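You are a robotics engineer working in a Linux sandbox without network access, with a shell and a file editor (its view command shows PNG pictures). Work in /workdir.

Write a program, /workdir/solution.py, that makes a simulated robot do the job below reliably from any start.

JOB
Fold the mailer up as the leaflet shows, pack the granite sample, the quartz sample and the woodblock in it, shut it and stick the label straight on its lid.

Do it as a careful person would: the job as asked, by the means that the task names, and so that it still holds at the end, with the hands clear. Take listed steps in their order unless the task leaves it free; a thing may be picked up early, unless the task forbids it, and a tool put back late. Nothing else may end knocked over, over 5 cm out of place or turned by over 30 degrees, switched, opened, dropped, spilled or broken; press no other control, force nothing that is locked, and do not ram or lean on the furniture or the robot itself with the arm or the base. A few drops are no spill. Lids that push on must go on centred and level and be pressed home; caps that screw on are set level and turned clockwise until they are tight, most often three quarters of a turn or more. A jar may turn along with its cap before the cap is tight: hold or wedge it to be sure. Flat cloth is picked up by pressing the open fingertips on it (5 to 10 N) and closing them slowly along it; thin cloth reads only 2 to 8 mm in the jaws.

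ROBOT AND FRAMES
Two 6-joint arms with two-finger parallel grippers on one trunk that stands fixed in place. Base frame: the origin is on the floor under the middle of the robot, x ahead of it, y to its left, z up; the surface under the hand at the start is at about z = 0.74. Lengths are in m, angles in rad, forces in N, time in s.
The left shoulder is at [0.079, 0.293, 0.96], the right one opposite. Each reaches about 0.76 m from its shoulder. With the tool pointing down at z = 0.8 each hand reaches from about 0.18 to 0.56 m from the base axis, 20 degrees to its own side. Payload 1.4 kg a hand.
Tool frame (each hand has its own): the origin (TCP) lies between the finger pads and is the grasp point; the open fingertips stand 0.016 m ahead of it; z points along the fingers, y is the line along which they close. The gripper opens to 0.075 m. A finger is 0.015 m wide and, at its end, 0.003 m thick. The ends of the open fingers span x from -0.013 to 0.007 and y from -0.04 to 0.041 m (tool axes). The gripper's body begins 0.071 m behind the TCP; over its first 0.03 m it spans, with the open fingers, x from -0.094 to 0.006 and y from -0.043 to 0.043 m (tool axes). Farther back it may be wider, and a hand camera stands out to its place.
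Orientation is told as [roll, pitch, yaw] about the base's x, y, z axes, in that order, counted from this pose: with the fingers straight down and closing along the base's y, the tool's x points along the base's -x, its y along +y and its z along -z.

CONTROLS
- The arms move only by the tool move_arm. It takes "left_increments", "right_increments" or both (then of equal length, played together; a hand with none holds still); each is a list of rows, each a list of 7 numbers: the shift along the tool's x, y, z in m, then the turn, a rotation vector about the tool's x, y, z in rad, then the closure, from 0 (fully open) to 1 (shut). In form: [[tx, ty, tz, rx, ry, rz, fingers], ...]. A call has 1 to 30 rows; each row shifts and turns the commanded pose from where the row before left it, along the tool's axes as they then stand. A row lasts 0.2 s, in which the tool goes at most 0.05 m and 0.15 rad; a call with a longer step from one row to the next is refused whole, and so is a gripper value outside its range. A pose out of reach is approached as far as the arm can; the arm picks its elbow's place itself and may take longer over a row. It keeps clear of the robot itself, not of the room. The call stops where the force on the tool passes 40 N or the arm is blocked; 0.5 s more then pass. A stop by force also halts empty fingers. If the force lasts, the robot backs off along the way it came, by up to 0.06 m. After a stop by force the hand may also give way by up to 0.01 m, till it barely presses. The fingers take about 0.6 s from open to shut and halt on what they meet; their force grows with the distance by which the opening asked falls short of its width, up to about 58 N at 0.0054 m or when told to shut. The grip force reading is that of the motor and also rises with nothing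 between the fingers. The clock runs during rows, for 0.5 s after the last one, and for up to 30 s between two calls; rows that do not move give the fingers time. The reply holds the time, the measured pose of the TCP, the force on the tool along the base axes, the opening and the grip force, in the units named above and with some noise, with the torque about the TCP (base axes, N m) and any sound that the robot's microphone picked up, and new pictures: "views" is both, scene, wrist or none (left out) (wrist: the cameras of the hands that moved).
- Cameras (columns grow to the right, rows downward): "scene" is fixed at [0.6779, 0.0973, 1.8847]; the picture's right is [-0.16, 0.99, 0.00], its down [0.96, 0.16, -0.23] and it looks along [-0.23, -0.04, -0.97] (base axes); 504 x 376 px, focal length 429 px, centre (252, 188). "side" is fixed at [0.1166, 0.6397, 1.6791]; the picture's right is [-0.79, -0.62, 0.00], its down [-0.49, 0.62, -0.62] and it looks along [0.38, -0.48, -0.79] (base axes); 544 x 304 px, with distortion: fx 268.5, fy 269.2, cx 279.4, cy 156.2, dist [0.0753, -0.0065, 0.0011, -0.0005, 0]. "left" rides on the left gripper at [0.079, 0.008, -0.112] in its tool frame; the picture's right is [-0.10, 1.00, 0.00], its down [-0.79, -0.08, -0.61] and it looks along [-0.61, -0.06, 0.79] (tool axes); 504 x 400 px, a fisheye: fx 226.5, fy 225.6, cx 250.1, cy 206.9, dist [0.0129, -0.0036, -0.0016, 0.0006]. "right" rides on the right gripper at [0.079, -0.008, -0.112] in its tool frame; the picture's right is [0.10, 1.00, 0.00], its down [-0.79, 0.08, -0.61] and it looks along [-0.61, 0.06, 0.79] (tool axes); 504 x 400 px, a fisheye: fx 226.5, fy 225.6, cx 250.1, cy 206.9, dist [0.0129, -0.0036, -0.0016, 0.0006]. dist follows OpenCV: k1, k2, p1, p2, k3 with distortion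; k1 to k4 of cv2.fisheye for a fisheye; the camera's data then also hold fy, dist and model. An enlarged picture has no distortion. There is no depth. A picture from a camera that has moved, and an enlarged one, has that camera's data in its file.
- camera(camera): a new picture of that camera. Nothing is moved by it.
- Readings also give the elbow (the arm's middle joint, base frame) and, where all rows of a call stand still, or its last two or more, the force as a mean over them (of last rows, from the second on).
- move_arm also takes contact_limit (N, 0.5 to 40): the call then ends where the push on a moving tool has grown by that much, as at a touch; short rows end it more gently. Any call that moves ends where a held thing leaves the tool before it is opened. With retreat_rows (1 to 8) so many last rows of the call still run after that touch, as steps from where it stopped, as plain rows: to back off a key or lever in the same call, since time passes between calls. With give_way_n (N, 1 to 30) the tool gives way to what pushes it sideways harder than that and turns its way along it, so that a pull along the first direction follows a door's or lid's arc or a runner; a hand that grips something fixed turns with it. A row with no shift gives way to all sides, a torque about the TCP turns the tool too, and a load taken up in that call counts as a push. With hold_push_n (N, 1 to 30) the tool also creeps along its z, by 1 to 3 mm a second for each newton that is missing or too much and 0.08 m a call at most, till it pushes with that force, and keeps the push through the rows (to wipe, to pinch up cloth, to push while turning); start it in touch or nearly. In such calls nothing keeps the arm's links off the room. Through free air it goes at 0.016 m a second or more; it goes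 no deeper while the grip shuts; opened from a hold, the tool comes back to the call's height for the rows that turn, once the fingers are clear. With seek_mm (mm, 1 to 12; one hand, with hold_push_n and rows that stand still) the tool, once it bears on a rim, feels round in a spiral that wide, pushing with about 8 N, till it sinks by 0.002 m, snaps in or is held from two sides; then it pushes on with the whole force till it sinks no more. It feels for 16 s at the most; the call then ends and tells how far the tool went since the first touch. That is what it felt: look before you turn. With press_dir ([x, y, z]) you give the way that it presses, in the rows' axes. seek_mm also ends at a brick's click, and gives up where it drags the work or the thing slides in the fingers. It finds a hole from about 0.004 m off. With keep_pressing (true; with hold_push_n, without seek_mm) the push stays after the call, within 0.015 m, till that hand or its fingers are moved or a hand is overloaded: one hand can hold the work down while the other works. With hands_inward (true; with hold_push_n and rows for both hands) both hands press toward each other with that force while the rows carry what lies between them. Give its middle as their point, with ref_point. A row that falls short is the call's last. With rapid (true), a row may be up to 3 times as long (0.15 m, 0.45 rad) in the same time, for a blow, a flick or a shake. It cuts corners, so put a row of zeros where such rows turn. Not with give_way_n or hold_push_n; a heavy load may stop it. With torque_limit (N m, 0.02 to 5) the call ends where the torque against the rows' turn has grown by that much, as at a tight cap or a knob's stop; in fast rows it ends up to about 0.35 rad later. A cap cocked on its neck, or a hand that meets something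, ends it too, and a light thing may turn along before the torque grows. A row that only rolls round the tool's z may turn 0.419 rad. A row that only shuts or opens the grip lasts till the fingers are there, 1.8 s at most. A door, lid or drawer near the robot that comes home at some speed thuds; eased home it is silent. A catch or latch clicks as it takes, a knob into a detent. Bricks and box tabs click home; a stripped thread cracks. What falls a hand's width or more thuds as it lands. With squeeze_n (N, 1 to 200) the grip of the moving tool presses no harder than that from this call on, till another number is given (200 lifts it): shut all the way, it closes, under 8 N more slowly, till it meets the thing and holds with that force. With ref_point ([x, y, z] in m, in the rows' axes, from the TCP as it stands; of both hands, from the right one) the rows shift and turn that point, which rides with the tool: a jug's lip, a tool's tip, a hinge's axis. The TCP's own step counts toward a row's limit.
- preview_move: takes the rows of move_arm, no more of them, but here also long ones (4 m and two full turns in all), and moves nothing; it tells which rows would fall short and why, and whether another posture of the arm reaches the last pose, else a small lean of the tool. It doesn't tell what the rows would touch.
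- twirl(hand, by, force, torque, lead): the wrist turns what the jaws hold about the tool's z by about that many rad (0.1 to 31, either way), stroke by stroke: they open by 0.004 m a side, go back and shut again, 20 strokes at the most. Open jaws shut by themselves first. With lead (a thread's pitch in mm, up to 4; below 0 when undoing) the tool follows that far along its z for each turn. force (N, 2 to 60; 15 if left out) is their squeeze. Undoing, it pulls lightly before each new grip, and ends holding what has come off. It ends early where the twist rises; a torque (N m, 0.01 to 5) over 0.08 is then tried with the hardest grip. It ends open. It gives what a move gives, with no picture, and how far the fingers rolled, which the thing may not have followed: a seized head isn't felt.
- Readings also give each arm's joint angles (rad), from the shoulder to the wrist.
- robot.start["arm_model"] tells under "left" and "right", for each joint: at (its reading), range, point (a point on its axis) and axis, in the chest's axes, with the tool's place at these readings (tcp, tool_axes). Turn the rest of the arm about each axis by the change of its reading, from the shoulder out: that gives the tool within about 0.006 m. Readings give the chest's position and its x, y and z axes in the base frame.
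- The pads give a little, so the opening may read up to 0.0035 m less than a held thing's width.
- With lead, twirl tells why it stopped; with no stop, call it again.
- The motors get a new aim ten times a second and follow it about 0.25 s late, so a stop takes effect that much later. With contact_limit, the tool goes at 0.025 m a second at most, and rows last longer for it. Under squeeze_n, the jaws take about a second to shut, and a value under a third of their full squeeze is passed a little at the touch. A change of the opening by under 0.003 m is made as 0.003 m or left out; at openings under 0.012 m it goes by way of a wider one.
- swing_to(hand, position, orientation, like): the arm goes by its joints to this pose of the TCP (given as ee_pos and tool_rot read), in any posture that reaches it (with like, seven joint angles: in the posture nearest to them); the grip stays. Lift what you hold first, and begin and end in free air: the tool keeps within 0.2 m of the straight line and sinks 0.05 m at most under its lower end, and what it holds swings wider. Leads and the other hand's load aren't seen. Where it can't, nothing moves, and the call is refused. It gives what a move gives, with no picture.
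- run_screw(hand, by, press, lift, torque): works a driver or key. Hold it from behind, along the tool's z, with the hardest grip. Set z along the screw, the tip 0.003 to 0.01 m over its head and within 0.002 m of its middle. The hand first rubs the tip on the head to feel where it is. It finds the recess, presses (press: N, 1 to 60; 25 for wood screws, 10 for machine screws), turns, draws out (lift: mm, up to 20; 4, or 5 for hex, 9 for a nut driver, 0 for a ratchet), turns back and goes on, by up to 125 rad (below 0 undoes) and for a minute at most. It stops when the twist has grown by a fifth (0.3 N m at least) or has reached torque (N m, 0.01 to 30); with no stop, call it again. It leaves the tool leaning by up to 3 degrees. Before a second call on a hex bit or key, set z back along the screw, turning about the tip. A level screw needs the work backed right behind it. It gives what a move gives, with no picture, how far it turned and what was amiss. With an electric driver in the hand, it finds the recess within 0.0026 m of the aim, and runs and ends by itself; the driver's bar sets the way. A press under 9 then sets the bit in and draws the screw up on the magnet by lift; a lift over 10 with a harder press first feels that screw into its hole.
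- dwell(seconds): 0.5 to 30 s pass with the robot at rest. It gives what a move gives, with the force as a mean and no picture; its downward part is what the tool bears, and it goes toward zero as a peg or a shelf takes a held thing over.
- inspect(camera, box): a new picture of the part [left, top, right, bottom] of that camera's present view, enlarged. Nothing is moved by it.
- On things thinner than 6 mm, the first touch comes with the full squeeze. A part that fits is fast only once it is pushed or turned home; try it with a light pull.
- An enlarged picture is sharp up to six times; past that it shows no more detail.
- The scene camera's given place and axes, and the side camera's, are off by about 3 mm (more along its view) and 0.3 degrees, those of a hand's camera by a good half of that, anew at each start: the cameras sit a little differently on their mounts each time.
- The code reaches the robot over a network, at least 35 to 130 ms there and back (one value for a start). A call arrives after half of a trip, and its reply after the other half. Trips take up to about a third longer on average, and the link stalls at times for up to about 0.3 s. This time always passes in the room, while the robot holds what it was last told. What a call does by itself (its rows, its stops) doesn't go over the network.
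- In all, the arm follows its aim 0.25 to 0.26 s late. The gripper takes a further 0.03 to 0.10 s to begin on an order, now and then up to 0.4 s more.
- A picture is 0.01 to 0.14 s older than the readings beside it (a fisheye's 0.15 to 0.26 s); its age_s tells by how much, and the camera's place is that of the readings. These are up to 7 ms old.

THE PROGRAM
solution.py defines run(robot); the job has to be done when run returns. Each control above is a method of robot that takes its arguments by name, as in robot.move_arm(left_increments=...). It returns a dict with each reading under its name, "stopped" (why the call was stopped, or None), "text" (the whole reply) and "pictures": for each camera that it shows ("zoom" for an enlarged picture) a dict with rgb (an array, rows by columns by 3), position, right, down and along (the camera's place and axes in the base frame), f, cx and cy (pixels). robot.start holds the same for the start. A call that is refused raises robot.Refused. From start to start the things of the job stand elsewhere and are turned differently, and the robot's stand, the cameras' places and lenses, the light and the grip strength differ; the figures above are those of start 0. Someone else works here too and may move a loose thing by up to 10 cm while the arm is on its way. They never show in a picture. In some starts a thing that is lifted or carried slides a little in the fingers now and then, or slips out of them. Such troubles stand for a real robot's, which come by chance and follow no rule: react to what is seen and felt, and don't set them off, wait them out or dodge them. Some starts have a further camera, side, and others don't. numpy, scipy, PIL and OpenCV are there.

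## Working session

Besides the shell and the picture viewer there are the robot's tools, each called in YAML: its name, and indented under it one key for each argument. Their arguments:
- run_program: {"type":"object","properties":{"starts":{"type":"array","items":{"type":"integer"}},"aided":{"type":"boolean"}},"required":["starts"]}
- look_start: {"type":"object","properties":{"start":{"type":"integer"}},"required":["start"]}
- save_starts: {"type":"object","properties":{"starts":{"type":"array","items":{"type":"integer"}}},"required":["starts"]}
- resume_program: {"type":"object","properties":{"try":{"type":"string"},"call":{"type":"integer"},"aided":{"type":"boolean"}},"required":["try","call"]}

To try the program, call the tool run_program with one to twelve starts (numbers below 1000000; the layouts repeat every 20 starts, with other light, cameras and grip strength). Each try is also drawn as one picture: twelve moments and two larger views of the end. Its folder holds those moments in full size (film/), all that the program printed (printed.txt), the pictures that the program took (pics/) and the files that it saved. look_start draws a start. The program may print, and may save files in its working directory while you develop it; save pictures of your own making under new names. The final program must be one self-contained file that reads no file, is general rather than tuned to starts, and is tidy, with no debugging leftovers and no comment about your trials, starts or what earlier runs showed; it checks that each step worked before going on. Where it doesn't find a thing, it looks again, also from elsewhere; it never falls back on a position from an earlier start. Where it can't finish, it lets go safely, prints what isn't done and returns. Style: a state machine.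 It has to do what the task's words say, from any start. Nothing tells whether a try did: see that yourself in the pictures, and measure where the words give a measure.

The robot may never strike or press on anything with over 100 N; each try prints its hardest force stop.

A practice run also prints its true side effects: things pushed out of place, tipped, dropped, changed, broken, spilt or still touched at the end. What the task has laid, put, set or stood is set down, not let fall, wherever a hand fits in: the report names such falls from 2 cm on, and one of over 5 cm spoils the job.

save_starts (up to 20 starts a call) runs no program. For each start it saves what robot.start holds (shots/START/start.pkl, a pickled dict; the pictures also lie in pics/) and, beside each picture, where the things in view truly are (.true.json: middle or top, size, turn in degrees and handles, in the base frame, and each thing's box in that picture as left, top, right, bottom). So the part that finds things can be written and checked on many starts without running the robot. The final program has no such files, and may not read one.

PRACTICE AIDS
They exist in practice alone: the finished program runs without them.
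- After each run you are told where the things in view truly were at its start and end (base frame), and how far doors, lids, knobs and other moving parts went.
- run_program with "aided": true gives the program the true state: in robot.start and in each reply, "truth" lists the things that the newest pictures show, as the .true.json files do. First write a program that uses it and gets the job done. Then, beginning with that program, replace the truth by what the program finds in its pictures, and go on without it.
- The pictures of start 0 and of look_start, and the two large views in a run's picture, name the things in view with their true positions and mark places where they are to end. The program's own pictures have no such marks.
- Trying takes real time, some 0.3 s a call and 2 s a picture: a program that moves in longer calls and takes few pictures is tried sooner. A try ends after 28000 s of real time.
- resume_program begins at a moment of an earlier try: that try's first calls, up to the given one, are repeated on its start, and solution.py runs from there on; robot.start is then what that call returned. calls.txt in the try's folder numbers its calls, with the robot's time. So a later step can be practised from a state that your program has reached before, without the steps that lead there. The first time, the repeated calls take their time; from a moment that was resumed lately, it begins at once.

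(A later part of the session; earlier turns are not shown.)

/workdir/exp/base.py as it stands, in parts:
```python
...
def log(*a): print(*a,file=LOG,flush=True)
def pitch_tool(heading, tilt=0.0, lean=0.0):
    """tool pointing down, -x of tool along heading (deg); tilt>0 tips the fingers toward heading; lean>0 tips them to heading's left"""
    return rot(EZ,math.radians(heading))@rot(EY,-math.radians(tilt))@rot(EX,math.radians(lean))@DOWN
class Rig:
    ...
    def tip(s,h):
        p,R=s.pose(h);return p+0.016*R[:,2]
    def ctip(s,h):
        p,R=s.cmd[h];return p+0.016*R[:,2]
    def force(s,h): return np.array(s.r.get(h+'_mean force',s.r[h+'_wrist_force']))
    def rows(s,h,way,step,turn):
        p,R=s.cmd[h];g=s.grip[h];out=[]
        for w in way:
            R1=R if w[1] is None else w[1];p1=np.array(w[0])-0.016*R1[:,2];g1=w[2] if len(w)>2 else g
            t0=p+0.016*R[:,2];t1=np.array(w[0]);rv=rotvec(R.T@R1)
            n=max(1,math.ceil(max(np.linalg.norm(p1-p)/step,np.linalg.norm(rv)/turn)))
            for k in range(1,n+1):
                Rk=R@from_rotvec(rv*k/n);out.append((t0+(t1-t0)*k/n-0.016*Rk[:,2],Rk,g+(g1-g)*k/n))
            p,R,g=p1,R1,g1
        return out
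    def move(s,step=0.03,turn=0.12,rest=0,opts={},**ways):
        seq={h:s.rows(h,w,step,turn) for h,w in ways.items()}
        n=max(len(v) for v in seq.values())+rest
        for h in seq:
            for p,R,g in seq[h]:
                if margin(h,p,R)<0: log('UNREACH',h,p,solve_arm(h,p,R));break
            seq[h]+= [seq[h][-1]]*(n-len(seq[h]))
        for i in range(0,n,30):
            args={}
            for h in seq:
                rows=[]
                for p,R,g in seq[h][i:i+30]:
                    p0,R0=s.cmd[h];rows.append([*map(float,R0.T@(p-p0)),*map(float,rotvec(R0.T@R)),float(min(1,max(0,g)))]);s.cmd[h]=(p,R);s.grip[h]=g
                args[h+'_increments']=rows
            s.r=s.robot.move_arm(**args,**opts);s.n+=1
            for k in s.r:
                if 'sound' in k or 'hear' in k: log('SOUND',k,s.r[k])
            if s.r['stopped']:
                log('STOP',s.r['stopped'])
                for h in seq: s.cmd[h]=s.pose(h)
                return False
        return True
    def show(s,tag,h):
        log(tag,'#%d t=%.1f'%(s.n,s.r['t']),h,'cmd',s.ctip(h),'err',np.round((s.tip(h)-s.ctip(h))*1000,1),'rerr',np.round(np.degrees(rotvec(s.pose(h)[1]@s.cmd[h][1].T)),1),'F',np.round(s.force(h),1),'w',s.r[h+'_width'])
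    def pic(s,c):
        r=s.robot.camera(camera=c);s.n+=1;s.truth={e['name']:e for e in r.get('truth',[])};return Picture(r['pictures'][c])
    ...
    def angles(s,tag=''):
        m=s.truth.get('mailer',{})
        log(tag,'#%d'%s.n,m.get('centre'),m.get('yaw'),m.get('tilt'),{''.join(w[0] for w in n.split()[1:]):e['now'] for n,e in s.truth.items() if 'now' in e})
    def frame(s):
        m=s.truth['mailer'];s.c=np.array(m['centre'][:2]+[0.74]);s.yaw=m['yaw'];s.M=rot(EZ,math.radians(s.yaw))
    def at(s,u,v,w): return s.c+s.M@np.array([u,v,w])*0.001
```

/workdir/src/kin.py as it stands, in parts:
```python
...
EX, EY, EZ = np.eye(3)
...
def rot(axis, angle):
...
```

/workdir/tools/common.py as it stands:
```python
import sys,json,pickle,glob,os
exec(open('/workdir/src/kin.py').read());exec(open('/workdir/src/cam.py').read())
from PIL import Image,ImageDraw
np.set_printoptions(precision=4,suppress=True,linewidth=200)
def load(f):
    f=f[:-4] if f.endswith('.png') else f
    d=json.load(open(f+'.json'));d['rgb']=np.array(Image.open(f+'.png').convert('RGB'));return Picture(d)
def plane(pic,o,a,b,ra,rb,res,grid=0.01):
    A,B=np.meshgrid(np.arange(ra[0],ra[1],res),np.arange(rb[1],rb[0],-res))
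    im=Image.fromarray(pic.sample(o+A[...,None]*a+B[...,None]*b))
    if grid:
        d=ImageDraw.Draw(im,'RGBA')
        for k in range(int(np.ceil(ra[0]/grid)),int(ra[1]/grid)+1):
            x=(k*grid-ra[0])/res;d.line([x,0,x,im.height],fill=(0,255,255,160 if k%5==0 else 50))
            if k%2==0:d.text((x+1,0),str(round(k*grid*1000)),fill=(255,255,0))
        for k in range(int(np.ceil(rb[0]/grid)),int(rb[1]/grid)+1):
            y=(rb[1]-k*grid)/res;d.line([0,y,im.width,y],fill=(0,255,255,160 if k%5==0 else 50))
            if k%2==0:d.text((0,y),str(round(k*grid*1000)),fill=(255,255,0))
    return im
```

View /workdir/view/a.png

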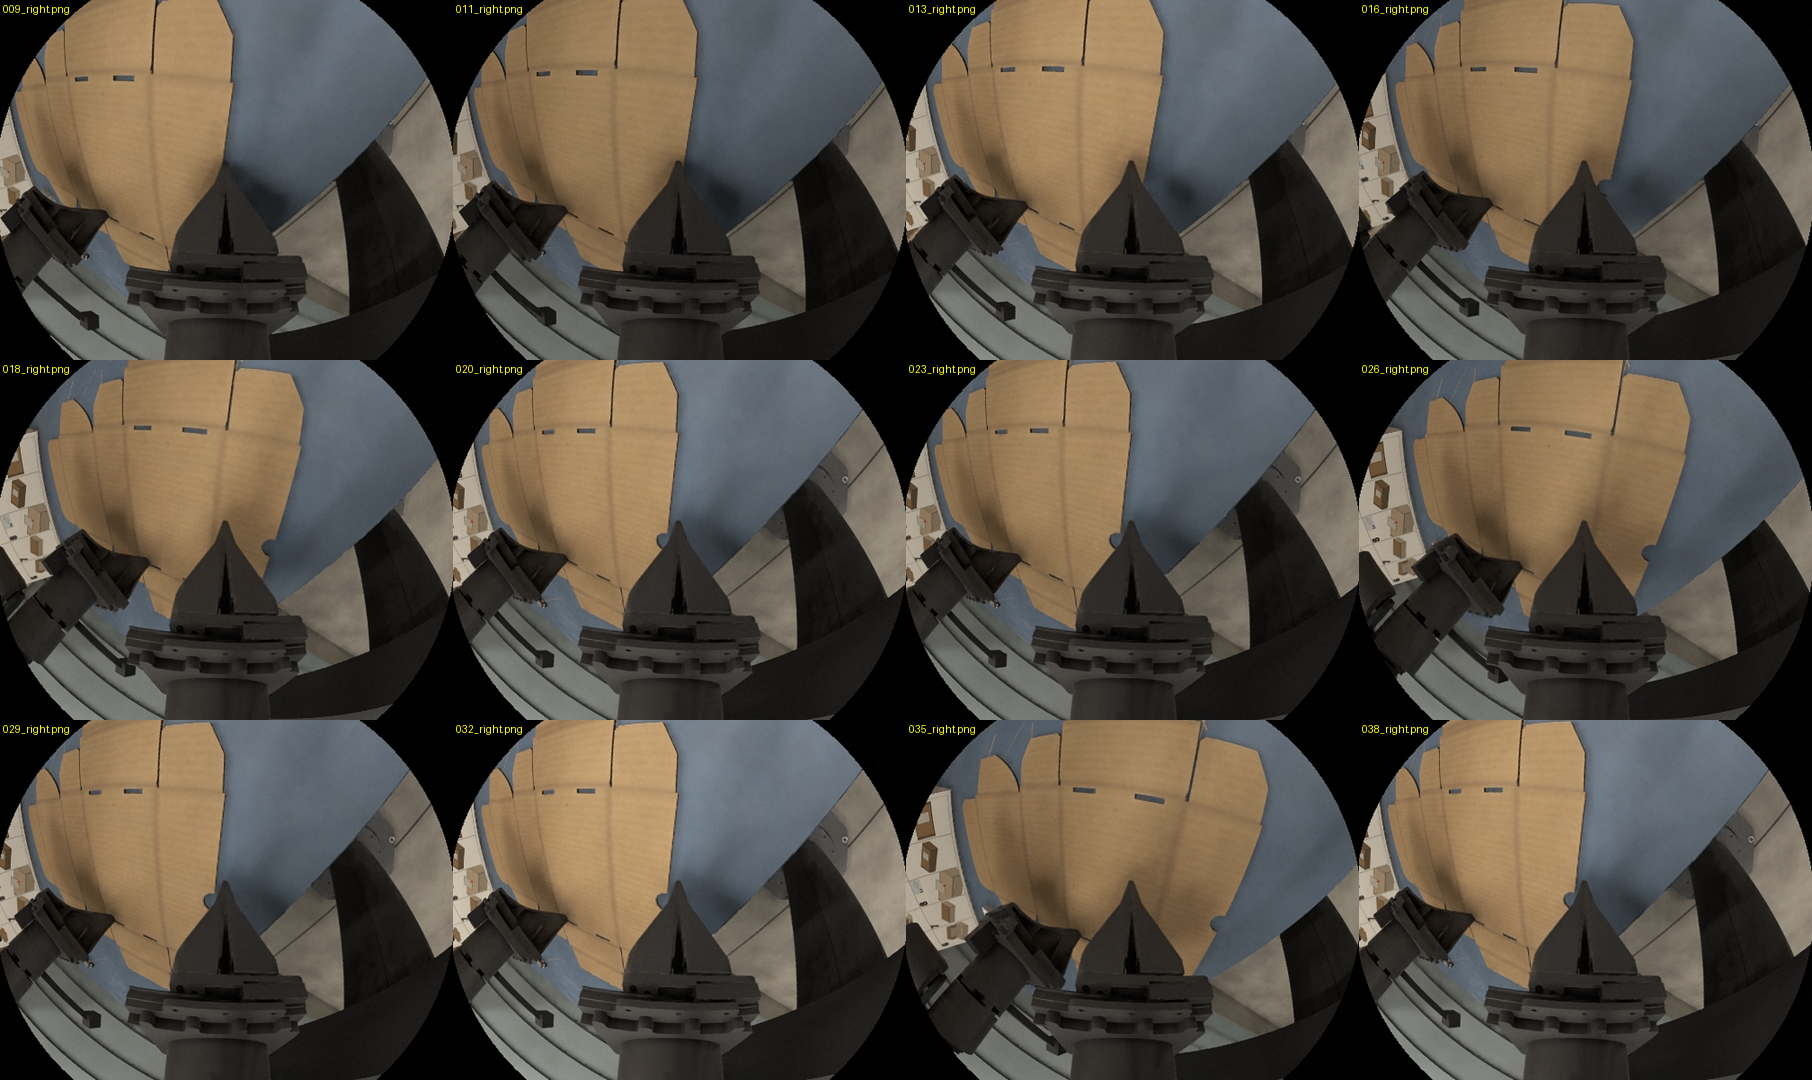

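```bash
cd /workdir
cat >> tools/common.py <<'EOF'
HALF=np.array([(0,-111),(8,-114),(11,-122),(100.5,-122),(100.5,-120.5),(130,-118.5),(155,-104),(155,-61.5),(167,-60.5),(167,-56.5),(234.5,-53.5),(234.5,53.5),(167,56.5),(167,60.5),(155,61.5),(155,104),(130,118.5),(100.5,120.5),(100,126.5),(110,131),(120,139),(130,150),(138,161),(146.5,174),(146.5,211.5),(92.5,230),(92.5,237),(87.5,237),(87.5,272),(86,280),(81,287.5),(74,292.5),(65,294)])*1e-3
OUT=np.r_[HALF,HALF[::-1]*[-1,1]]
def truth(i):
    th={}
    for f in glob.glob(f'/workdir/shots/{i}/pics/*.true.json'):
        for e in json.load(open(f))['things']: th[e['name']]=e
    return th
EOF
python3 - <<'EOF'
exec(open('/workdir/tools/common.py').read())
res=0.0035;W=int(1.4/res);H=int(0.95/res)
m=Image.new('RGB',(W*5,H*4))
for i in range(20):
    p=load(f'/workdir/shots/{i}/pics/000_scene')
    im=plane(p,np.array([0,0,0.74]),-EY,EX,(-0.72,0.68),(0.1,1.05),res,grid=0)
    d=ImageDraw.Draw(im,'RGBA')
    for x in [0.2,0.4,0.6,0.8]: d.line([0,(1.05-x)/res,W,(1.05-x)/res],fill=(255,255,0,90))
    for y in [-0.3,0,0.3]: d.line([(0.72-y)/res,0,(0.72-y)/res,H],fill=(255,255,0,90))
    t=truth(i)['mailer'];P=OUT@rot(EZ,math.radians(t['yaw']))[:2,:2].T+t['centre'][:2]
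    d.polygon([((0.72-y)/res,(1.05-x)/res) for x,y in P],outline=(255,0,0))
    d.text((2,2),str(i),fill=(255,255,0))
    m.paste(im,((i%5)*W,(i//5)*H))
m.save('/workdir/view/a.png')
EOF
```

```text
(no output)
```

View /workdir/view/a.png

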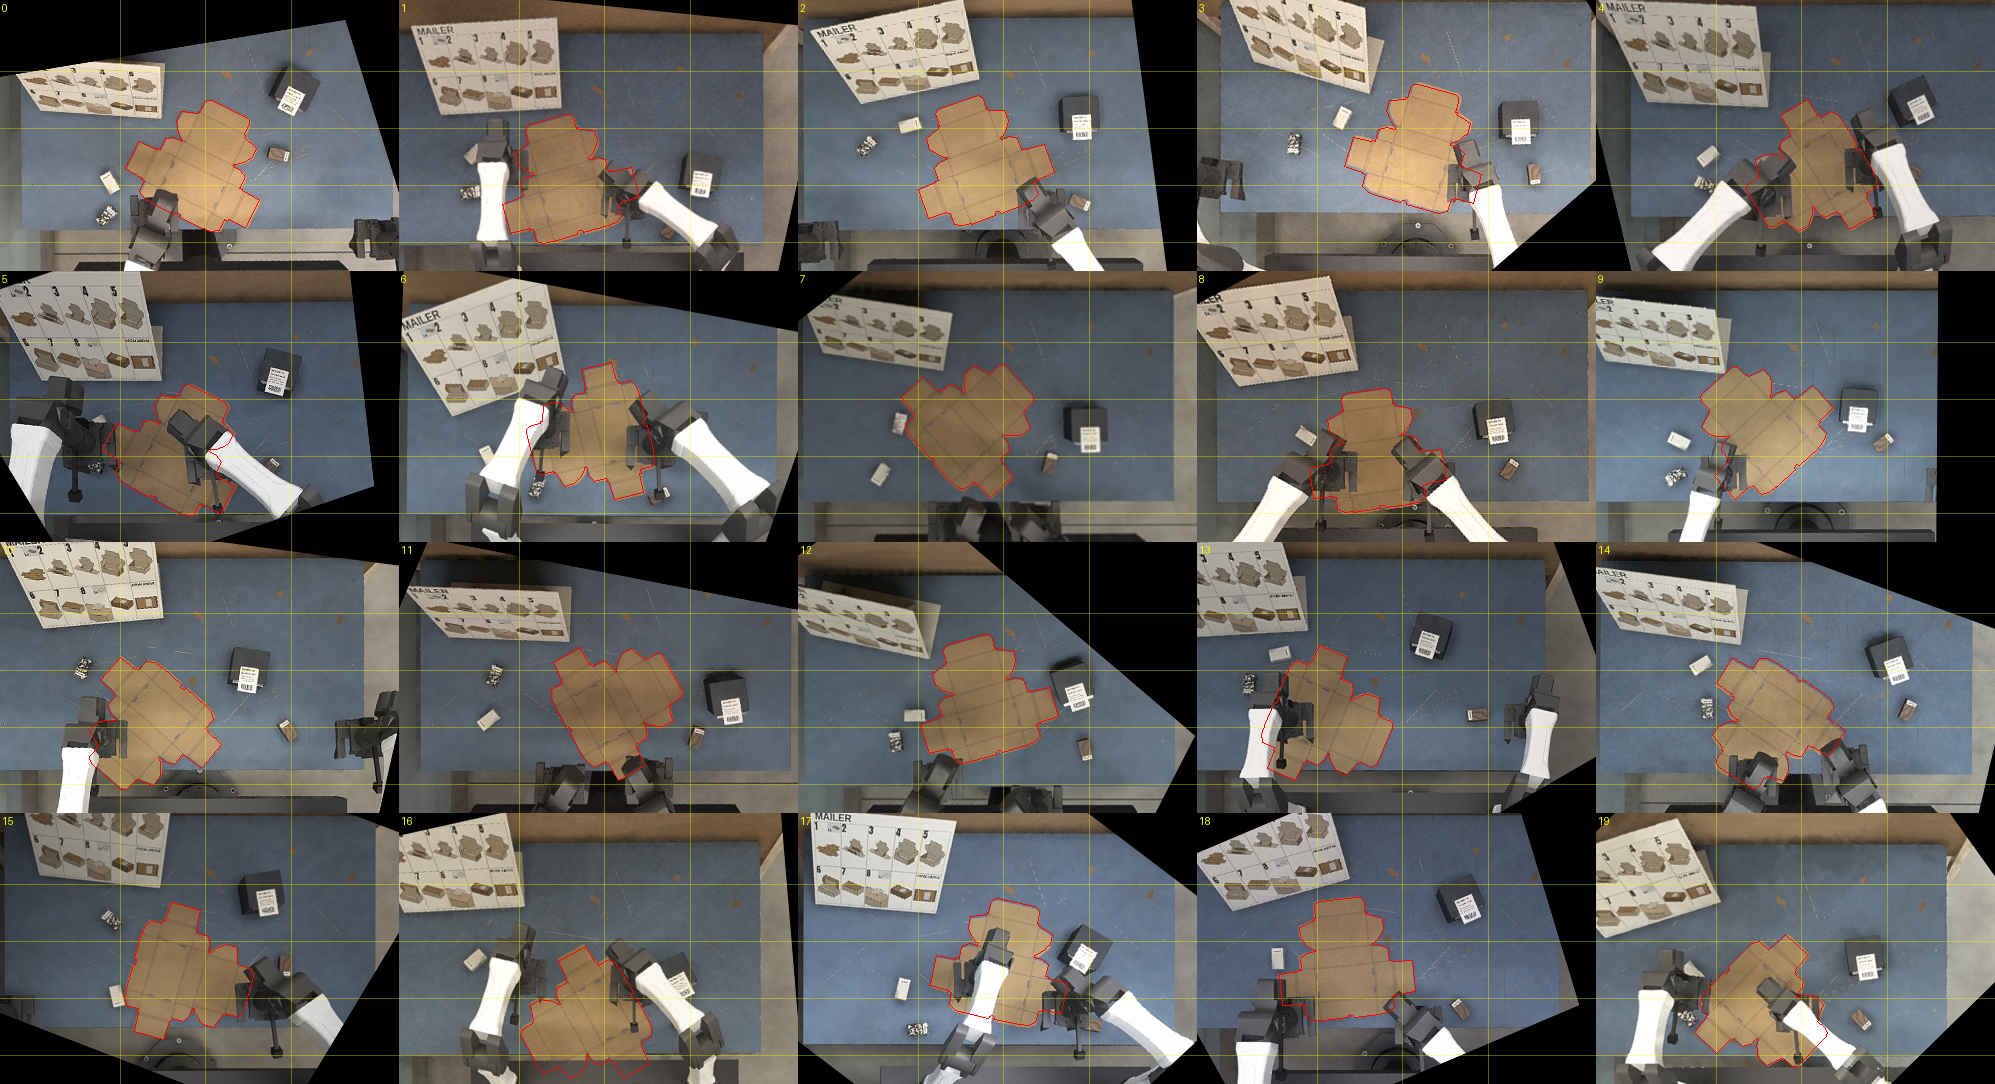

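```bash
cd /workdir; cat > exp/e4.py <<'EOF'
def run(robot):
    g=Rig(robot)
    g.truth={e['name']:e for e in robot.start['truth']};g.frame()
    H=g.yaw+90
    def look(tag,h): g.show(tag,h);g.pic(h);g.angles()
    if abs(g.yaw+70)<2:
        RL=pitch_tool(H-90+15,20);RR=pitch_tool(H+90,0,-20)
        g.move(left=[(g.at(-40,25,150),RL,0),(g.at(-40,25,20),RL),(g.at(-40,25,-25),RL)],right=[(g.at(30,-132,150),RR,1),(g.at(30,-132,20),RR),(g.at(30,-132,-4),RR),(g.at(30,-114,-2),RR)],rest=2)
        g.show('L','left');g.show('R','right')
        def arc(a,r): return g.at(30,-59-r*math.cos(math.radians(a)),1.5+r*math.sin(math.radians(a)))
        g.move(right=[(arc(a,52),RR) for a in [3,6,9,12,15,20]],step=0.005);look('arc20','right')
        for top in [90,125]:
            g.move(right=[(arc(a,45),RR) for a in range(30,top+1,12)],step=0.012);look('held','right')
            g.move(right=[(arc(a,45),RR) for a in range(top,19,-20)],step=0.03);look('free','right')
        robot.dwell(seconds=8);g.n+=1;look('later','right')
    elif abs(g.yaw+74)<2:
        RR=pitch_tool(H+90-15,20);RL=pitch_tool(H,0,-20)
        g.move(right=[(g.at(0,0,150),RR,0),(g.at(0,0,20),RR),(g.at(0,0,-25),RR)],left=[(g.at(-244,0,150),RL,1),(g.at(-244,0,20),RL),(g.at(-244,0,-4),RL),(g.at(-226,0,-2),RL)],rest=2)
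        g.show('L','left');g.show('R','right')
        def arc(a,r): return g.at(-103-r*math.cos(math.radians(a)),0,1.5+r*math.sin(math.radians(a)))
        g.move(left=[(arc(a,121),RL) for a in [1.5,3,4.5,6,8,10]],step=0.005);look('arc10','left')
        g.move(left=[(arc(a,r),RL) for a,r in [(15,110),(20,90),(25,60),(40,50),(60,50),(90,50)]],step=0.015);look('held','left')
        g.move(left=[(arc(a,50),RL) for a in [60,30,10]],step=0.03);look('free','left')
    else:
        RR=pitch_tool(H+90-15,20);RL=pitch_tool(H,0,-20)
        g.move(right=[(g.at(0,-30,150),RR,0),(g.at(0,-30,20),RR),(g.at(0,-30,-25),RR)],left=[(g.at(-165,-86,150),RL,1),(g.at(-165,-86,20),RL),(g.at(-165,-86,-4),RL),(g.at(-147,-86,-2),RL)],rest=2)
        g.show('L','left');g.show('R','right')
        def arc(a,r): return g.at(-100-r*math.cos(math.radians(a)),-86,1.5+r*math.sin(math.radians(a)))
        g.move(left=[(arc(a,45),RL) for a in [3,6,9,12,15,20]],step=0.005);look('arc20','left')
        for top in [90,125]:
            g.move(left=[(arc(a,38),RL) for a in range(30,top+1,12)],step=0.012);look('held','left')
            g.move(left=[(arc(a,38),RL) for a in range(top,19,-20)],step=0.03);look('free','left')
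EOF
cat src/kin.py src/cam.py exp/base.py exp/e4.py > solution.py
```

```text
(no output)
```

run_program:
  starts: [2,12,17]
  aided: true

```text
start 2: the program ran to its end; ended at 23 s after 13 calls; force stops 0; side effects: sample box is still touched; sample box back is still touched; picture: runs/006_start2/film.png
truly, at the start (base frame, m): mailer middle [0.415, 0.061, 0.741], turned -70.0 degrees; granite sample middle [0.54, 0.474, 0.749], turned 45.0 degrees; mailer inside top [0.418, 0.063, 0.743], turned -70.0 degrees; quartz sample middle [0.612, 0.324, 0.749], turned 15.0 degrees; woodblock middle [0.342, -0.261, 0.749], turned -23.0 degrees; label middle [0.596, -0.253, 0.815], turned -88.0 degrees; mailer right front ear middle [0.373, -0.088, 0.741], turned to -0.0 degrees (shut 90.0, open 0.0); mailer front wall middle [0.33, 0.031, 0.741], turned to 0.0 degrees (shut 90.0, open 0.0); mailer right outer wall middle [0.46, -0.066, 0.741], turned to -0.0 degrees (shut 90.0, open 0.0); mailer right wall top middle [0.472, -0.099, 0.741], turned to 0.0 degrees (shut 90.0, open 0.0); mailer right inner wall middle [0.484, -0.131, 0.741], turned to 0.0 degrees (shut 90.0, open 0.0); mailer right back ear middle [0.541, -0.027, 0.741], turned to 0.0 degrees (shut 90.0, open 0.0); mailer left front ear middle [0.288, 0.15, 0.741], turned to -0.0 degrees (shut 90.0, open 0.0); mailer back wall middle [0.5, 0.092, 0.741], turned to -0.0 degrees (shut 90.0, open 0.0); mailer left inner wall middle [0.345, 0.253, 0.741], turned to 0.0 degrees (shut 90.0, open 0.0); mailer left outer wall middle [0.369, 0.188, 0.741], turned to -0.0 degrees (shut 90.0, open 0.0)
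truly, at the end (base frame, m): mailer middle [0.417, 0.061, 0.741], turned -70.0 degrees; granite sample middle [0.54, 0.474, 0.749], turned 45.0 degrees; mailer inside top [0.421, 0.062, 0.743], turned -70.0 degrees; quartz sample middle [0.612, 0.324, 0.749], turned 15.0 degrees; woodblock middle [0.342, -0.261, 0.749], turned -23.0 degrees; label middle [0.596, -0.253, 0.815], turned -88.0 degrees; mailer front wall middle [0.332, 0.03, 0.742], turned to 0.0 degrees (shut 90.0, open 0.0); mailer back wall middle [0.502, 0.092, 0.741], turned to 0.0 degrees (shut 90.0, open 0.0); mailer left outer wall middle [0.371, 0.187, 0.742], turned to 0.0 degrees (shut 90.0, open 0.0); mailer left back ear middle [0.458, 0.21, 0.742], turned to 0.0 degrees (shut 90.0, open 0.0); mailer right front ear middle [0.377, -0.089, 0.742], turned to -0.0 degrees (shut 90.0, open 0.0); mailer left wall top middle [0.359, 0.22, 0.742], turned to -0.0 degrees (shut 90.0, open 0.0); mailer left front ear middle [0.29, 0.149, 0.742], turned to 0.0 degrees (shut 90.0, open 0.0); mailer right outer wall middle [0.463, -0.066, 0.742], turned to 0.1 degrees (shut 90.0, open 0.0); mailer left inner wall middle [0.347, 0.252, 0.742], turned to -0.0 degrees (shut 90.0, open 0.0); mailer lid middle [0.586, 0.122, 0.742], turned to -0.0 degrees (shut 90.0, open 0.0)
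truly, parts that move: mailer right front ear turns from 90 (shut) to 0 (open) degrees: -0 at the start, -0 to -0 on the way, -0 at the end; mailer front wall turns from 90 (shut) to 0 (open) degrees: 0 at the start, 0 to 0 on the way, 0 at the end; mailer right outer wall turns from 90 (shut) to 0 (open) degrees: -0 at the start, -0 to 0.1 on the way, 0.1 at the end; mailer right wall top turns from 90 (shut) to 0 (open) degrees: 0 at the start, 0 to 0 on the way, 0 at the end; mailer right inner wall turns from 90 (shut) to 0 (open) degrees: 0 at the start, 0 to 0 on the way, 0 at the end; mailer right back ear turns from 90 (shut) to 0 (open) degrees: 0 at the start, 0 to 0 on the way, 0 at the end; mailer left front ear turns from 90 (shut) to 0 (open) degrees: -0 at the start, -0 to -0 on the way, 0 at the end; mailer back wall turns from 90 (shut) to 0 (open) degrees: -0 at the start, -0 to -0 on the way, 0 at the end

start 12: the program ran to its end; ended at 12 s after 7 calls; force stops 1, the hardest at 40 N; side effects: sample box is still touched; picture: runs/006_start12/film.png
truly, at the start (base frame, m): mailer middle [0.426, 0.05, 0.741], turned -74.0 degrees; granite sample middle [0.358, 0.374, 0.749], turned 96.0 degrees; mailer inside top [0.43, 0.052, 0.743], turned -74.0 degrees; quartz sample middle [0.451, 0.307, 0.749], turned 0.0 degrees; woodblock middle [0.331, -0.282, 0.749], turned -76.0 degrees; label middle [0.525, -0.244, 0.815], turned -72.0 degrees; mailer left front ear middle [0.305, 0.147, 0.741], turned to -0.0 degrees (shut 90.0, open 0.0); mailer left outer wall middle [0.389, 0.18, 0.741], turned to -0.0 degrees (shut 90.0, open 0.0); mailer left wall top middle [0.379, 0.214, 0.741], turned to 0.0 degrees (shut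 90.0, open 0.0); mailer left inner wall middle [0.37, 0.247, 0.741], turned to 0.0 degrees (shut 90.0, open 0.0); mailer front wall middle [0.339, 0.026, 0.741], turned to 0.0 degrees (shut 90.0, open 0.0); mailer right front ear middle [0.375, -0.095, 0.741], turned to -0.0 degrees (shut 90.0, open 0.0); mailer left back ear middle [0.477, 0.196, 0.741], turned to 0.0 degrees (shut 90.0, open 0.0); mailer back wall middle [0.513, 0.075, 0.741], turned to -0.0 degrees (shut 90.0, open 0.0); mailer right outer wall middle [0.463, -0.079, 0.741], turned to -0.0 degrees (shut 90.0, open 0.0); mailer right wall top middle [0.473, -0.113, 0.741], turned to 0.0 degrees (shut 90.0, open 0.0)
truly, at the end (base frame, m): mailer middle [0.43, 0.037, 0.741], turned -71.0 degrees; granite sample middle [0.358, 0.374, 0.749], turned 96.0 degrees; mailer inside top [0.434, 0.038, 0.743], turned -71.0 degrees; quartz sample middle [0.451, 0.307, 0.749], turned 0.0 degrees; woodblock middle [0.331, -0.282, 0.749], turned -76.0 degrees; label middle [0.525, -0.244, 0.815], turned -72.0 degrees; mailer left wall top middle [0.376, 0.198, 0.742], turned to -0.0 degrees (shut 90.0, open 0.0); mailer left outer wall middle [0.387, 0.165, 0.742], turned to 0.0 degrees (shut 90.0, open 0.0); mailer left inner wall middle [0.365, 0.23, 0.742], turned to -0.0 degrees (shut 90.0, open 0.0); mailer back wall middle [0.516, 0.066, 0.741], turned to -0.0 degrees (shut 90.0, open 0.0); mailer left back ear middle [0.474, 0.185, 0.742], turned to 0.0 degrees (shut 90.0, open 0.0); mailer front wall middle [0.345, 0.008, 0.742], turned to 0.0 degrees (shut 90.0, open 0.0); mailer left front ear middle [0.305, 0.128, 0.742], turned to 0.0 degrees (shut 90.0, open 0.0); mailer right outer wall middle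 [0.474, -0.091, 0.742], turned to 0.0 degrees (shut 90.0, open 0.0); mailer right back ear middle [0.555, -0.054, 0.742], turned to 0.0 degrees (shut 90.0, open 0.0); mailer right front ear middle [0.386, -0.111, 0.742], turned to 0.0 degrees (shut 90.0, open 0.0)
truly, parts that move: mailer left front ear turns from 90 (shut) to 0 (open) degrees: -0 at the start, -0 to -0 on the way, 0 at the end; mailer left outer wall turns from 90 (shut) to 0 (open) degrees: -0 at the start, -0 to -0 on the way, 0 at the end; mailer left wall top turns from 90 (shut) to 0 (open) degrees: 0 at the start, 0 to 0 on the way, -0 at the end; mailer left inner wall turns from 90 (shut) to 0 (open) degrees: 0 at the start, 0 to 0 on the way, -0 at the end; mailer front wall turns from 90 (shut) to 0 (open) degrees: 0 at the start, 0 to 0 on the way, 0 at the end; mailer right front ear turns from 90 (shut) to 0 (open) degrees: -0 at the start, -0 to -0 on the way, 0 at the end; mailer left back ear turns from 90 (shut) to 0 (open) degrees: 0 at the start, 0 to 0 on the way, 0 at the end; mailer back wall turns from 90 (shut) to 0 (open) degrees: -0 at the start, -0 to -0 on the way, -0 at the end

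start 17: the program ran to its end; ended at 14 s after 11 calls; force stops 1, the hardest at 40 N; side effects: sample box front is still touched; picture: runs/006_start17/film.png
truly, at the start (base frame, m): mailer middle [0.449, 0.017, 0.741], turned -102.0 degrees; granite sample middle [0.299, 0.302, 0.749], turned 5.0 degrees; mailer inside top [0.453, 0.017, 0.743], turned -102.0 degrees; quartz sample middle [0.437, 0.355, 0.749], turned 76.0 degrees; woodblock middle [0.316, -0.298, 0.749], turned 171.0 degrees; label middle [0.524, -0.238, 0.815], turned -121.0 degrees; mailer left front ear middle [0.388, 0.16, 0.741], turned to -0.0 degrees (shut 90.0, open 0.0); mailer right front ear middle [0.335, -0.087, 0.741], turned to -0.0 degrees (shut 90.0, open 0.0); mailer left outer wall middle [0.477, 0.149, 0.741], turned to -0.0 degrees (shut 90.0, open 0.0); mailer left wall top middle [0.485, 0.183, 0.741], turned to 0.0 degrees (shut 90.0, open 0.0); mailer front wall middle [0.361, 0.036, 0.741], turned to 0.0 degrees (shut 90.0, open 0.0); mailer left inner wall middle [0.492, 0.217, 0.741], turned to 0.0 degrees (shut 90.0, open 0.0); mailer right outer wall middle [0.42, -0.115, 0.741], turned to -0.0 degrees (shut 90.0, open 0.0); mailer right wall top middle [0.413, -0.149, 0.741], turned to 0.0 degrees (shut 90.0, open 0.0); mailer right inner wall middle [0.406, -0.182, 0.741], turned to 0.0 degrees (shut 90.0, open 0.0); mailer left back ear middle [0.563, 0.122, 0.741], turned to 0.0 degrees (shut 90.0, open 0.0)
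truly, at the end (base frame, m): mailer middle [0.449, 0.011, 0.742], turned -101.0 degrees; granite sample middle [0.299, 0.302, 0.749], turned 5.0 degrees; mailer inside top [0.453, 0.01, 0.743], turned -101.0 degrees; quartz sample middle [0.437, 0.355, 0.749], turned 76.0 degrees; woodblock middle [0.316, -0.298, 0.749], turned 171.0 degrees; label middle [0.524, -0.238, 0.815], turned -121.0 degrees; mailer left front ear middle [0.386, 0.152, 0.742], turned to 0.0 degrees (shut 90.0, open 0.0); mailer front wall middle [0.361, 0.028, 0.742], turned to 0.0 degrees (shut 90.0, open 0.0); mailer left outer wall middle [0.475, 0.144, 0.742], turned to 0.0 degrees (shut 90.0, open 0.0); mailer left wall top middle [0.481, 0.178, 0.742], turned to 0.0 degrees (shut 90.0, open 0.0); mailer left inner wall middle [0.488, 0.212, 0.742], turned to -0.0 degrees (shut 90.0, open 0.0); mailer back wall middle [0.538, -0.006, 0.742], turned to -0.0 degrees (shut 90.0, open 0.0); mailer right front ear middle [0.338, -0.096, 0.742], turned to 0.0 degrees (shut 90.0, open 0.0); mailer right outer wall middle [0.424, -0.121, 0.742], turned to 0.0 degrees (shut 90.0, open 0.0); mailer right wall top middle [0.417, -0.156, 0.742], turned to -0.0 degrees (shut 90.0, open 0.0); mailer right back ear middle [0.513, -0.13, 0.742], turned to 0.0 degrees (shut 90.0, open 0.0)
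truly, parts that move: mailer left front ear turns from 90 (shut) to 0 (open) degrees: -0 at the start, -0 to -0 on the way, 0 at the end; mailer right front ear turns from 90 (shut) to 0 (open) degrees: -0 at the start, -0 to -0 on the way, 0 at the end; mailer left outer wall turns from 90 (shut) to 0 (open) degrees: -0 at the start, -0 to -0 on the way, 0 at the end; mailer left wall top turns from 90 (shut) to 0 (open) degrees: 0 at the start, 0 to 0 on the way, 0 at the end; mailer front wall turns from 90 (shut) to 0 (open) degrees: 0 at the start, 0 to 0 on the way, 0 at the end; mailer left inner wall turns from 90 (shut) to 0 (open) degrees: 0 at the start, 0 to 0 on the way, -0 at the end; mailer right outer wall turns from 90 (shut) to 0 (open) degrees: -0 at the start, -0 to -0 on the way, 0 at the end; mailer right wall top turns from 90 (shut) to 0 (open) degrees: 0 at the start, 0 to 0 on the way, -0 at the end
```

```bash
cd /workdir; for d in $(ls -d runs/* | tail -3); do echo $d; ls -l --time-style=full-iso $d/log.txt | cut -c30-; cat $d/log.txt; done
```

```text
runs/006_start12
 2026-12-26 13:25:00.839345271 +0000 runs/006_start12/log.txt
STOP stopped in row 22 (right hand): the force on the tool passed its limit at 40 N (the readings are from after the stop); the commanded pose is now the measured one
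L #1 t=4.8 left cmd [0.3606 0.2837 0.7413] err [0. 0. 0.] rerr [0. 0. 0.] F [-0.3 -0.3 -0.7] w 0.0
R #1 t=4.8 right cmd [0.4273 0.053  0.7494] err [0. 0. 0.] rerr [0. 0. 0.] F [ 0.6 -0.4  1.5] w 0.075
arc10 #2 t=7.2 left cmd [0.3648 0.2636 0.7625] err [-1.6  0.2 -2.9] rerr [ 0.1 -0.1  0.1] F [ 0.5  0.3 -1. ] w 0.0
 #3 [0.43, 0.037, 0.741] -71.0 0 {'liw': -0.0, 'lwt': -0.0, 'bw': -0.0, 'fw': 0.0, 'low': 0.0, 'row': 0.0, 'lbe': 0.0, 'lfe': 0.0, 'rbe': 0.0, 'rfe': 0.0}
held #4 t=10.3 left cmd [0.3976 0.149  0.7915] err [ 1.9 -1.9  2.3] rerr [-0.6 -0.7  0.1] F [-1.4 -0.8  0.2] w 0.0
 #5 [0.43, 0.037, 0.741] -71.0 0 {'low': 0.0, 'lwt': -0.0, 'bw': -0.0, 'fw': 0.0, 'lbe': 0.0, 'liw': -0.0, 'lfe': 0.0, 'row': 0.0, 'rbe': 0.0, 'rfe': 0.0}
free #6 t=11.6 left cmd [0.384  0.1963 0.7502] err [ 2.1 -2.8  1.5] rerr [-0.2 -0.7  0.1] F [ 0.2 -0.1  0.2] w 0.0
 #7 [0.43, 0.037, 0.741] -71.0 0 {'lwt': -0.0, 'low': 0.0, 'liw': -0.0, 'bw': -0.0, 'lbe': 0.0, 'fw': 0.0, 'lfe': 0.0, 'row': 0.0, 'rbe': 0.0, 'rfe': 0.0}
runs/006_start17
 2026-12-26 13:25:06.207345030 +0000 runs/006_start17/log.txt
STOP stopped in row 18 (right hand): the force on the tool passed its limit at 40 N (the readings are from after the stop); the commanded pose is now the measured one
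L #1 t=4.0 left cmd [0.3989 0.1796 0.7383] err [0. 0. 0.] rerr [0. 0. 0.] F [-0.7 -0.3 -0.1] w 0.0
R #1 t=4.0 right cmd [0.4188 0.0241 0.749 ] err [0. 0. 0.] rerr [0. 0. 0.] F [ 0.6 -0.5  2.3] w 0.0751
arc20 #2 t=6.0 left cmd [0.3945 0.1741 0.7569] err [-1.2  1.3 -2.5] rerr [-0.1  0.2 -0.1] F [-0.3  0.4 -0.5] w 0.0
 #3 [0.449, 0.011, 0.742] -101.0 0 {'lfe': 0.0, 'fw': 0.0, 'lwt': 0.0, 'low': 0.0, 'liw': -0.0, 'bw': -0.0, 'rfe': 0.0, 'row': 0.0, 'rwt': -0.0, 'rbe': 0.0}
held #4 t=7.9 left cmd [0.3857 0.1327 0.7795] err [-2.6  0.1 -2.1] rerr [-0.   0.4 -0.1] F [ 1.2 -0.7 -0.6] w 0.0
 #5 [0.449, 0.011, 0.742] -101.0 0 {'lfe': 0.0, 'fw': 0.0, 'low': 0.0, 'lwt': 0.0, 'bw': -0.0, 'liw': -0.0, 'rfe': 0.0, 'row': 0.0, 'rwt': -0.0, 'rbe': 0.0}
free #6 t=9.4 left cmd [0.3925 0.1649 0.7605] err [ 0.1 -1.7  2.6] rerr [-0.1 -0.1  0. ] F [0.4 0.  0.5] w 0.0
 #7 [0.449, 0.011, 0.742] -101.0 0 {'lfe': 0.0, 'fw': 0.0, 'low': 0.0, 'lwt': 0.0, 'liw': -0.0, 'bw': -0.0, 'rfe': 0.0, 'row': 0.0, 'rwt': -0.0, 'rbe': 0.0}
held #8 t=11.7 left cmd [0.3825 0.1176 0.7762] err [-1.3 -0.2 -0.2] rerr [-0.3  0.2 -0.1] F [-1.3  0.   1.4] w 0.0
 #9 [0.449, 0.011, 0.742] -101.0 0 {'lfe': 0.0, 'fw': 0.0, 'low': 0.0, 'bw': -0.0, 'lwt': 0.0, 'rfe': 0.0, 'row': 0.0, 'liw': -0.0, 'rwt': -0.0, 'rbe': 0.0}
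free #10 t=13.6 left cmd [0.3928 0.1664 0.7576] err [ 1.7 -1.9  1.3] rerr [-0.  -0.1 -0. ] F [ 0.2 -0.4  0.3] w 0.0
 #11 [0.449, 0.011, 0.742] -101.0 0 {'lfe': 0.0, 'fw': 0.0, 'low': 0.0, 'lwt': 0.0, 'liw': -0.0, 'bw': -0.0, 'rfe': 0.0, 'row': 0.0, 'rwt': -0.0, 'rbe': 0.0}
runs/006_start2
 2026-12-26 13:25:28.407344033 +0000 runs/006_start2/log.txt
L #1 t=5.8 left cmd [0.4248 0.1071 0.715 ] err [ 2.7 -1.7 28. ] rerr [-0.3 -0.7  0.2] F [-4.  3. 14.] w 0.075
R #1 t=5.8 right cmd [ 0.3181 -0.0062  0.738 ] err [-8.7 -1.3  1.1] rerr [-0.7  1.2  0.1] F [-3.2 -1.6  2.6] w 0.0
arc20 #2 t=7.8 right cmd [ 0.3239 -0.0041  0.7593] err [-4.   0.8 -3.4] rerr [0.  0.7 0. ] F [0.1 0.4 0.2] w 0.0
 #3 [0.417, 0.061, 0.741] -70.0 0 {'fw': 0.0, 'bw': 0.0, 'low': 0.0, 'lbe': 0.0, 'rfe': 0.0, 'lwt': -0.0, 'lfe': 0.0, 'liw': -0.0, 'l': 0.0, 'row': 0.1}
held #4 t=9.6 right cmd [0.3698 0.0126 0.7865] err [-8.5 -2.9  2.1] rerr [ 0.4 -0.4 -0.2] F [ 1.  -1.1  0.5] w 0.0
 #5 [0.417, 0.061, 0.741] -70.0 0 {'fw': 0.0, 'bw': 0.0, 'low': 0.0, 'lbe': 0.0, 'rfe': 0.0, 'lwt': -0.0, 'lfe': 0.0, 'row': 0.1, 'liw': -0.0, 'l': 0.0}
free #6 t=11.1 right cmd [ 0.3332 -0.0007  0.764 ] err [-8.9 -3.4 -0.6] rerr [0.1 0.2 0. ] F [0.1 0.1 0.7] w 0.0
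 #7 [0.417, 0.061, 0.741] -70.0 0 {'fw': 0.0, 'bw': 0.0, 'low': 0.0, 'lbe': 0.0, 'rfe': -0.0, 'lwt': -0.0, 'lfe': 0.0, 'liw': -0.0, 'l': 0.0, 'row': 0.1}
held #8 t=13.2 right cmd [0.387  0.0189 0.7826] err [-27.8  -8.2   4.9] rerr [ 0.2 -0.2 -0.2] F [-1.2 -0.1 -0.2] w 0.0
 #9 [0.417, 0.061, 0.741] -70.0 0 {'fw': 0.0, 'bw': 0.0, 'low': 0.0, 'lbe': 0.0, 'rfe': -0.0, 'lwt': -0.0, 'lfe': 0.0, 'row': 0.1, 'liw': -0.0, 'l': 0.0}
free #10 t=14.0 right cmd [ 0.3315 -0.0013  0.7605] err [27.7 12.  27. ] rerr [ 0.2 -0.2 -0.2] F [-0.9 -0.4 -1. ] w 0.0
 #11 [0.417, 0.061, 0.741] -70.0 0 {'fw': 0.0, 'bw': 0.0, 'low': 0.0, 'lbe': 0.0, 'rfe': -0.0, 'lwt': -0.0, 'lfe': 0.0, 'row': 0.1, 'liw': -0.0, 'l': -0.0}
later #12 t=14.0 right cmd [ 0.3315 -0.0013  0.7605] err [27.7 12.  27. ] rerr [ 0.2 -0.2 -0.2] F [-0.9 -0.4 -1. ] w 0.0
 #13 [0.417, 0.061, 0.741] -70.0 0 {'fw': 0.0, 'bw': 0.0, 'low': 0.0, 'lbe': 0.0, 'rfe': -0.0, 'lwt': -0.0, 'lfe': 0.0, 'row': 0.1, 'liw': -0.0, 'l': -0.0}
```

```bash
cd /workdir
python3 - <<'EOF'
s=open('/workdir/exp/base.py').read()
s=s.replace("""            for k in s.r:
                if 'sound' in k or 'hear' in k: log('SOUND',k,s.r[k])
""","""            for l in s.r['text'].split('\\n'):
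                if not l.startswith(('t:','left_','right_','chest')) and 'joints allow' not in l: log('TEXT',l)
""").replace("log('STOP',s.r['stopped'])","pass")
s=s.replace("""            n=max(1,math.ceil(max(np.linalg.norm(p1-p)/step""","""            st=w[3] if len(w)>3 else step
            n=max(1,math.ceil(max(np.linalg.norm(p1-p)/st""").replace("g1=w[2] if len(w)>2 else g","g1=w[2] if len(w)>2 and w[2] is not None else g")
s+='''    def close(s,h):
        r=s.robot.inspect(camera=h,box=[200,140,300,215]);s.n+=1;s.truth={e['name']:e for e in r.get('truth',[])}
    def mt(s,h): return np.round(s.M.T@(s.tip(h)-s.c)*1000,1)
    def say(s,tag,h): log(tag,'#%d t=%.1f'%(s.n,s.r['t']),h,'cmd',np.round(s.M.T@(s.ctip(h)-s.c)*1000,1),'is',s.mt(h),'F',np.round(s.M.T@s.force(h),1),'w',s.r[h+'_width'])
'''
open('/workdir/exp/base.py','w').write(s)
EOF
cat > exp/e5.py <<'EOF'
def run(robot):
    g=Rig(robot)
    g.truth={e['name']:e for e in robot.start['truth']};g.frame()
    H=g.yaw+90
    def look(tag,h): g.say(tag,h);g.close(h);g.angles()
    if abs(g.yaw+74)>2:
        over=abs(g.yaw+82)<2
        RL=pitch_tool(H-90+15,25);RR=pitch_tool(H+90,10,-25)
        z=-8 if over else -3;u=-20 if over else 30
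        g.move(left=[(g.at(-80,20,150),RL,0),(g.at(-80,20,15),RL),(g.at(-80,20,0),RL,0,0.004),(g.at(-80,20,-30),RL,0,0.01)],right=[(g.at(u,-134,150),RR,1),(g.at(u,-134,15),RR),(g.at(u,-134,z),RR,1,0.004)],rest=2)
        g.say('L','left');look('R','right')
        for v,w in [(-122,z),(-114,z+1),(-106,z+2),(-106,2),(-106,6),(-106,10),(-105,15)]:
            g.move(right=[(g.at(u,v,w),RR)],step=0.004,rest=2);look('go','right')
        def arc(a,r): return g.at(u,-59-r*math.cos(math.radians(a)),1.5+r*math.sin(math.radians(a)))
        g.move(right=[(arc(a,45),RR) for a in range(30,91,12)],step=0.012,rest=2);look('held','right')
        g.move(right=[(arc(a,45),RR) for a in range(90,19,-20)],step=0.03);look('free','right')
    else:
        RR=pitch_tool(H+90-15,20);RL=pitch_tool(H,0,-35)
        g.move(right=[(g.at(0,0,150),RR,0),(g.at(0,0,15),RR),(g.at(0,0,0),RR,0,0.004),(g.at(0,0,-30),RR,0,0.01)],left=[(g.at(-246,0,150),RL,1),(g.at(-246,0,15),RL),(g.at(-246,0,-3),RL,1,0.004)],rest=2)
        g.say('R','right');look('L','left')
        for u,w in [(-234,-3),(-226,-2),(-218,-1),(-218,2),(-218,6),(-218,10),(-216,15)]:
            g.move(left=[(g.at(u,0,w),RL)],step=0.004,rest=2);look('go','left')
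        def arc(a,r): return g.at(-103-r*math.cos(math.radians(a)),0,1.5+r*math.sin(math.radians(a)))
        g.move(left=[(arc(a,r),RL) for a,r in [(15,110),(20,90),(25,60),(40,50),(60,50),(90,50)]],step=0.015);look('held','left')
        g.move(left=[(arc(a,50),RL) for a in [60,30,10]],step=0.03);look('free','left')
EOF
cat src/kin.py src/cam.py exp/base.py exp/e5.py > solution.py
```

```text
(no output)
```

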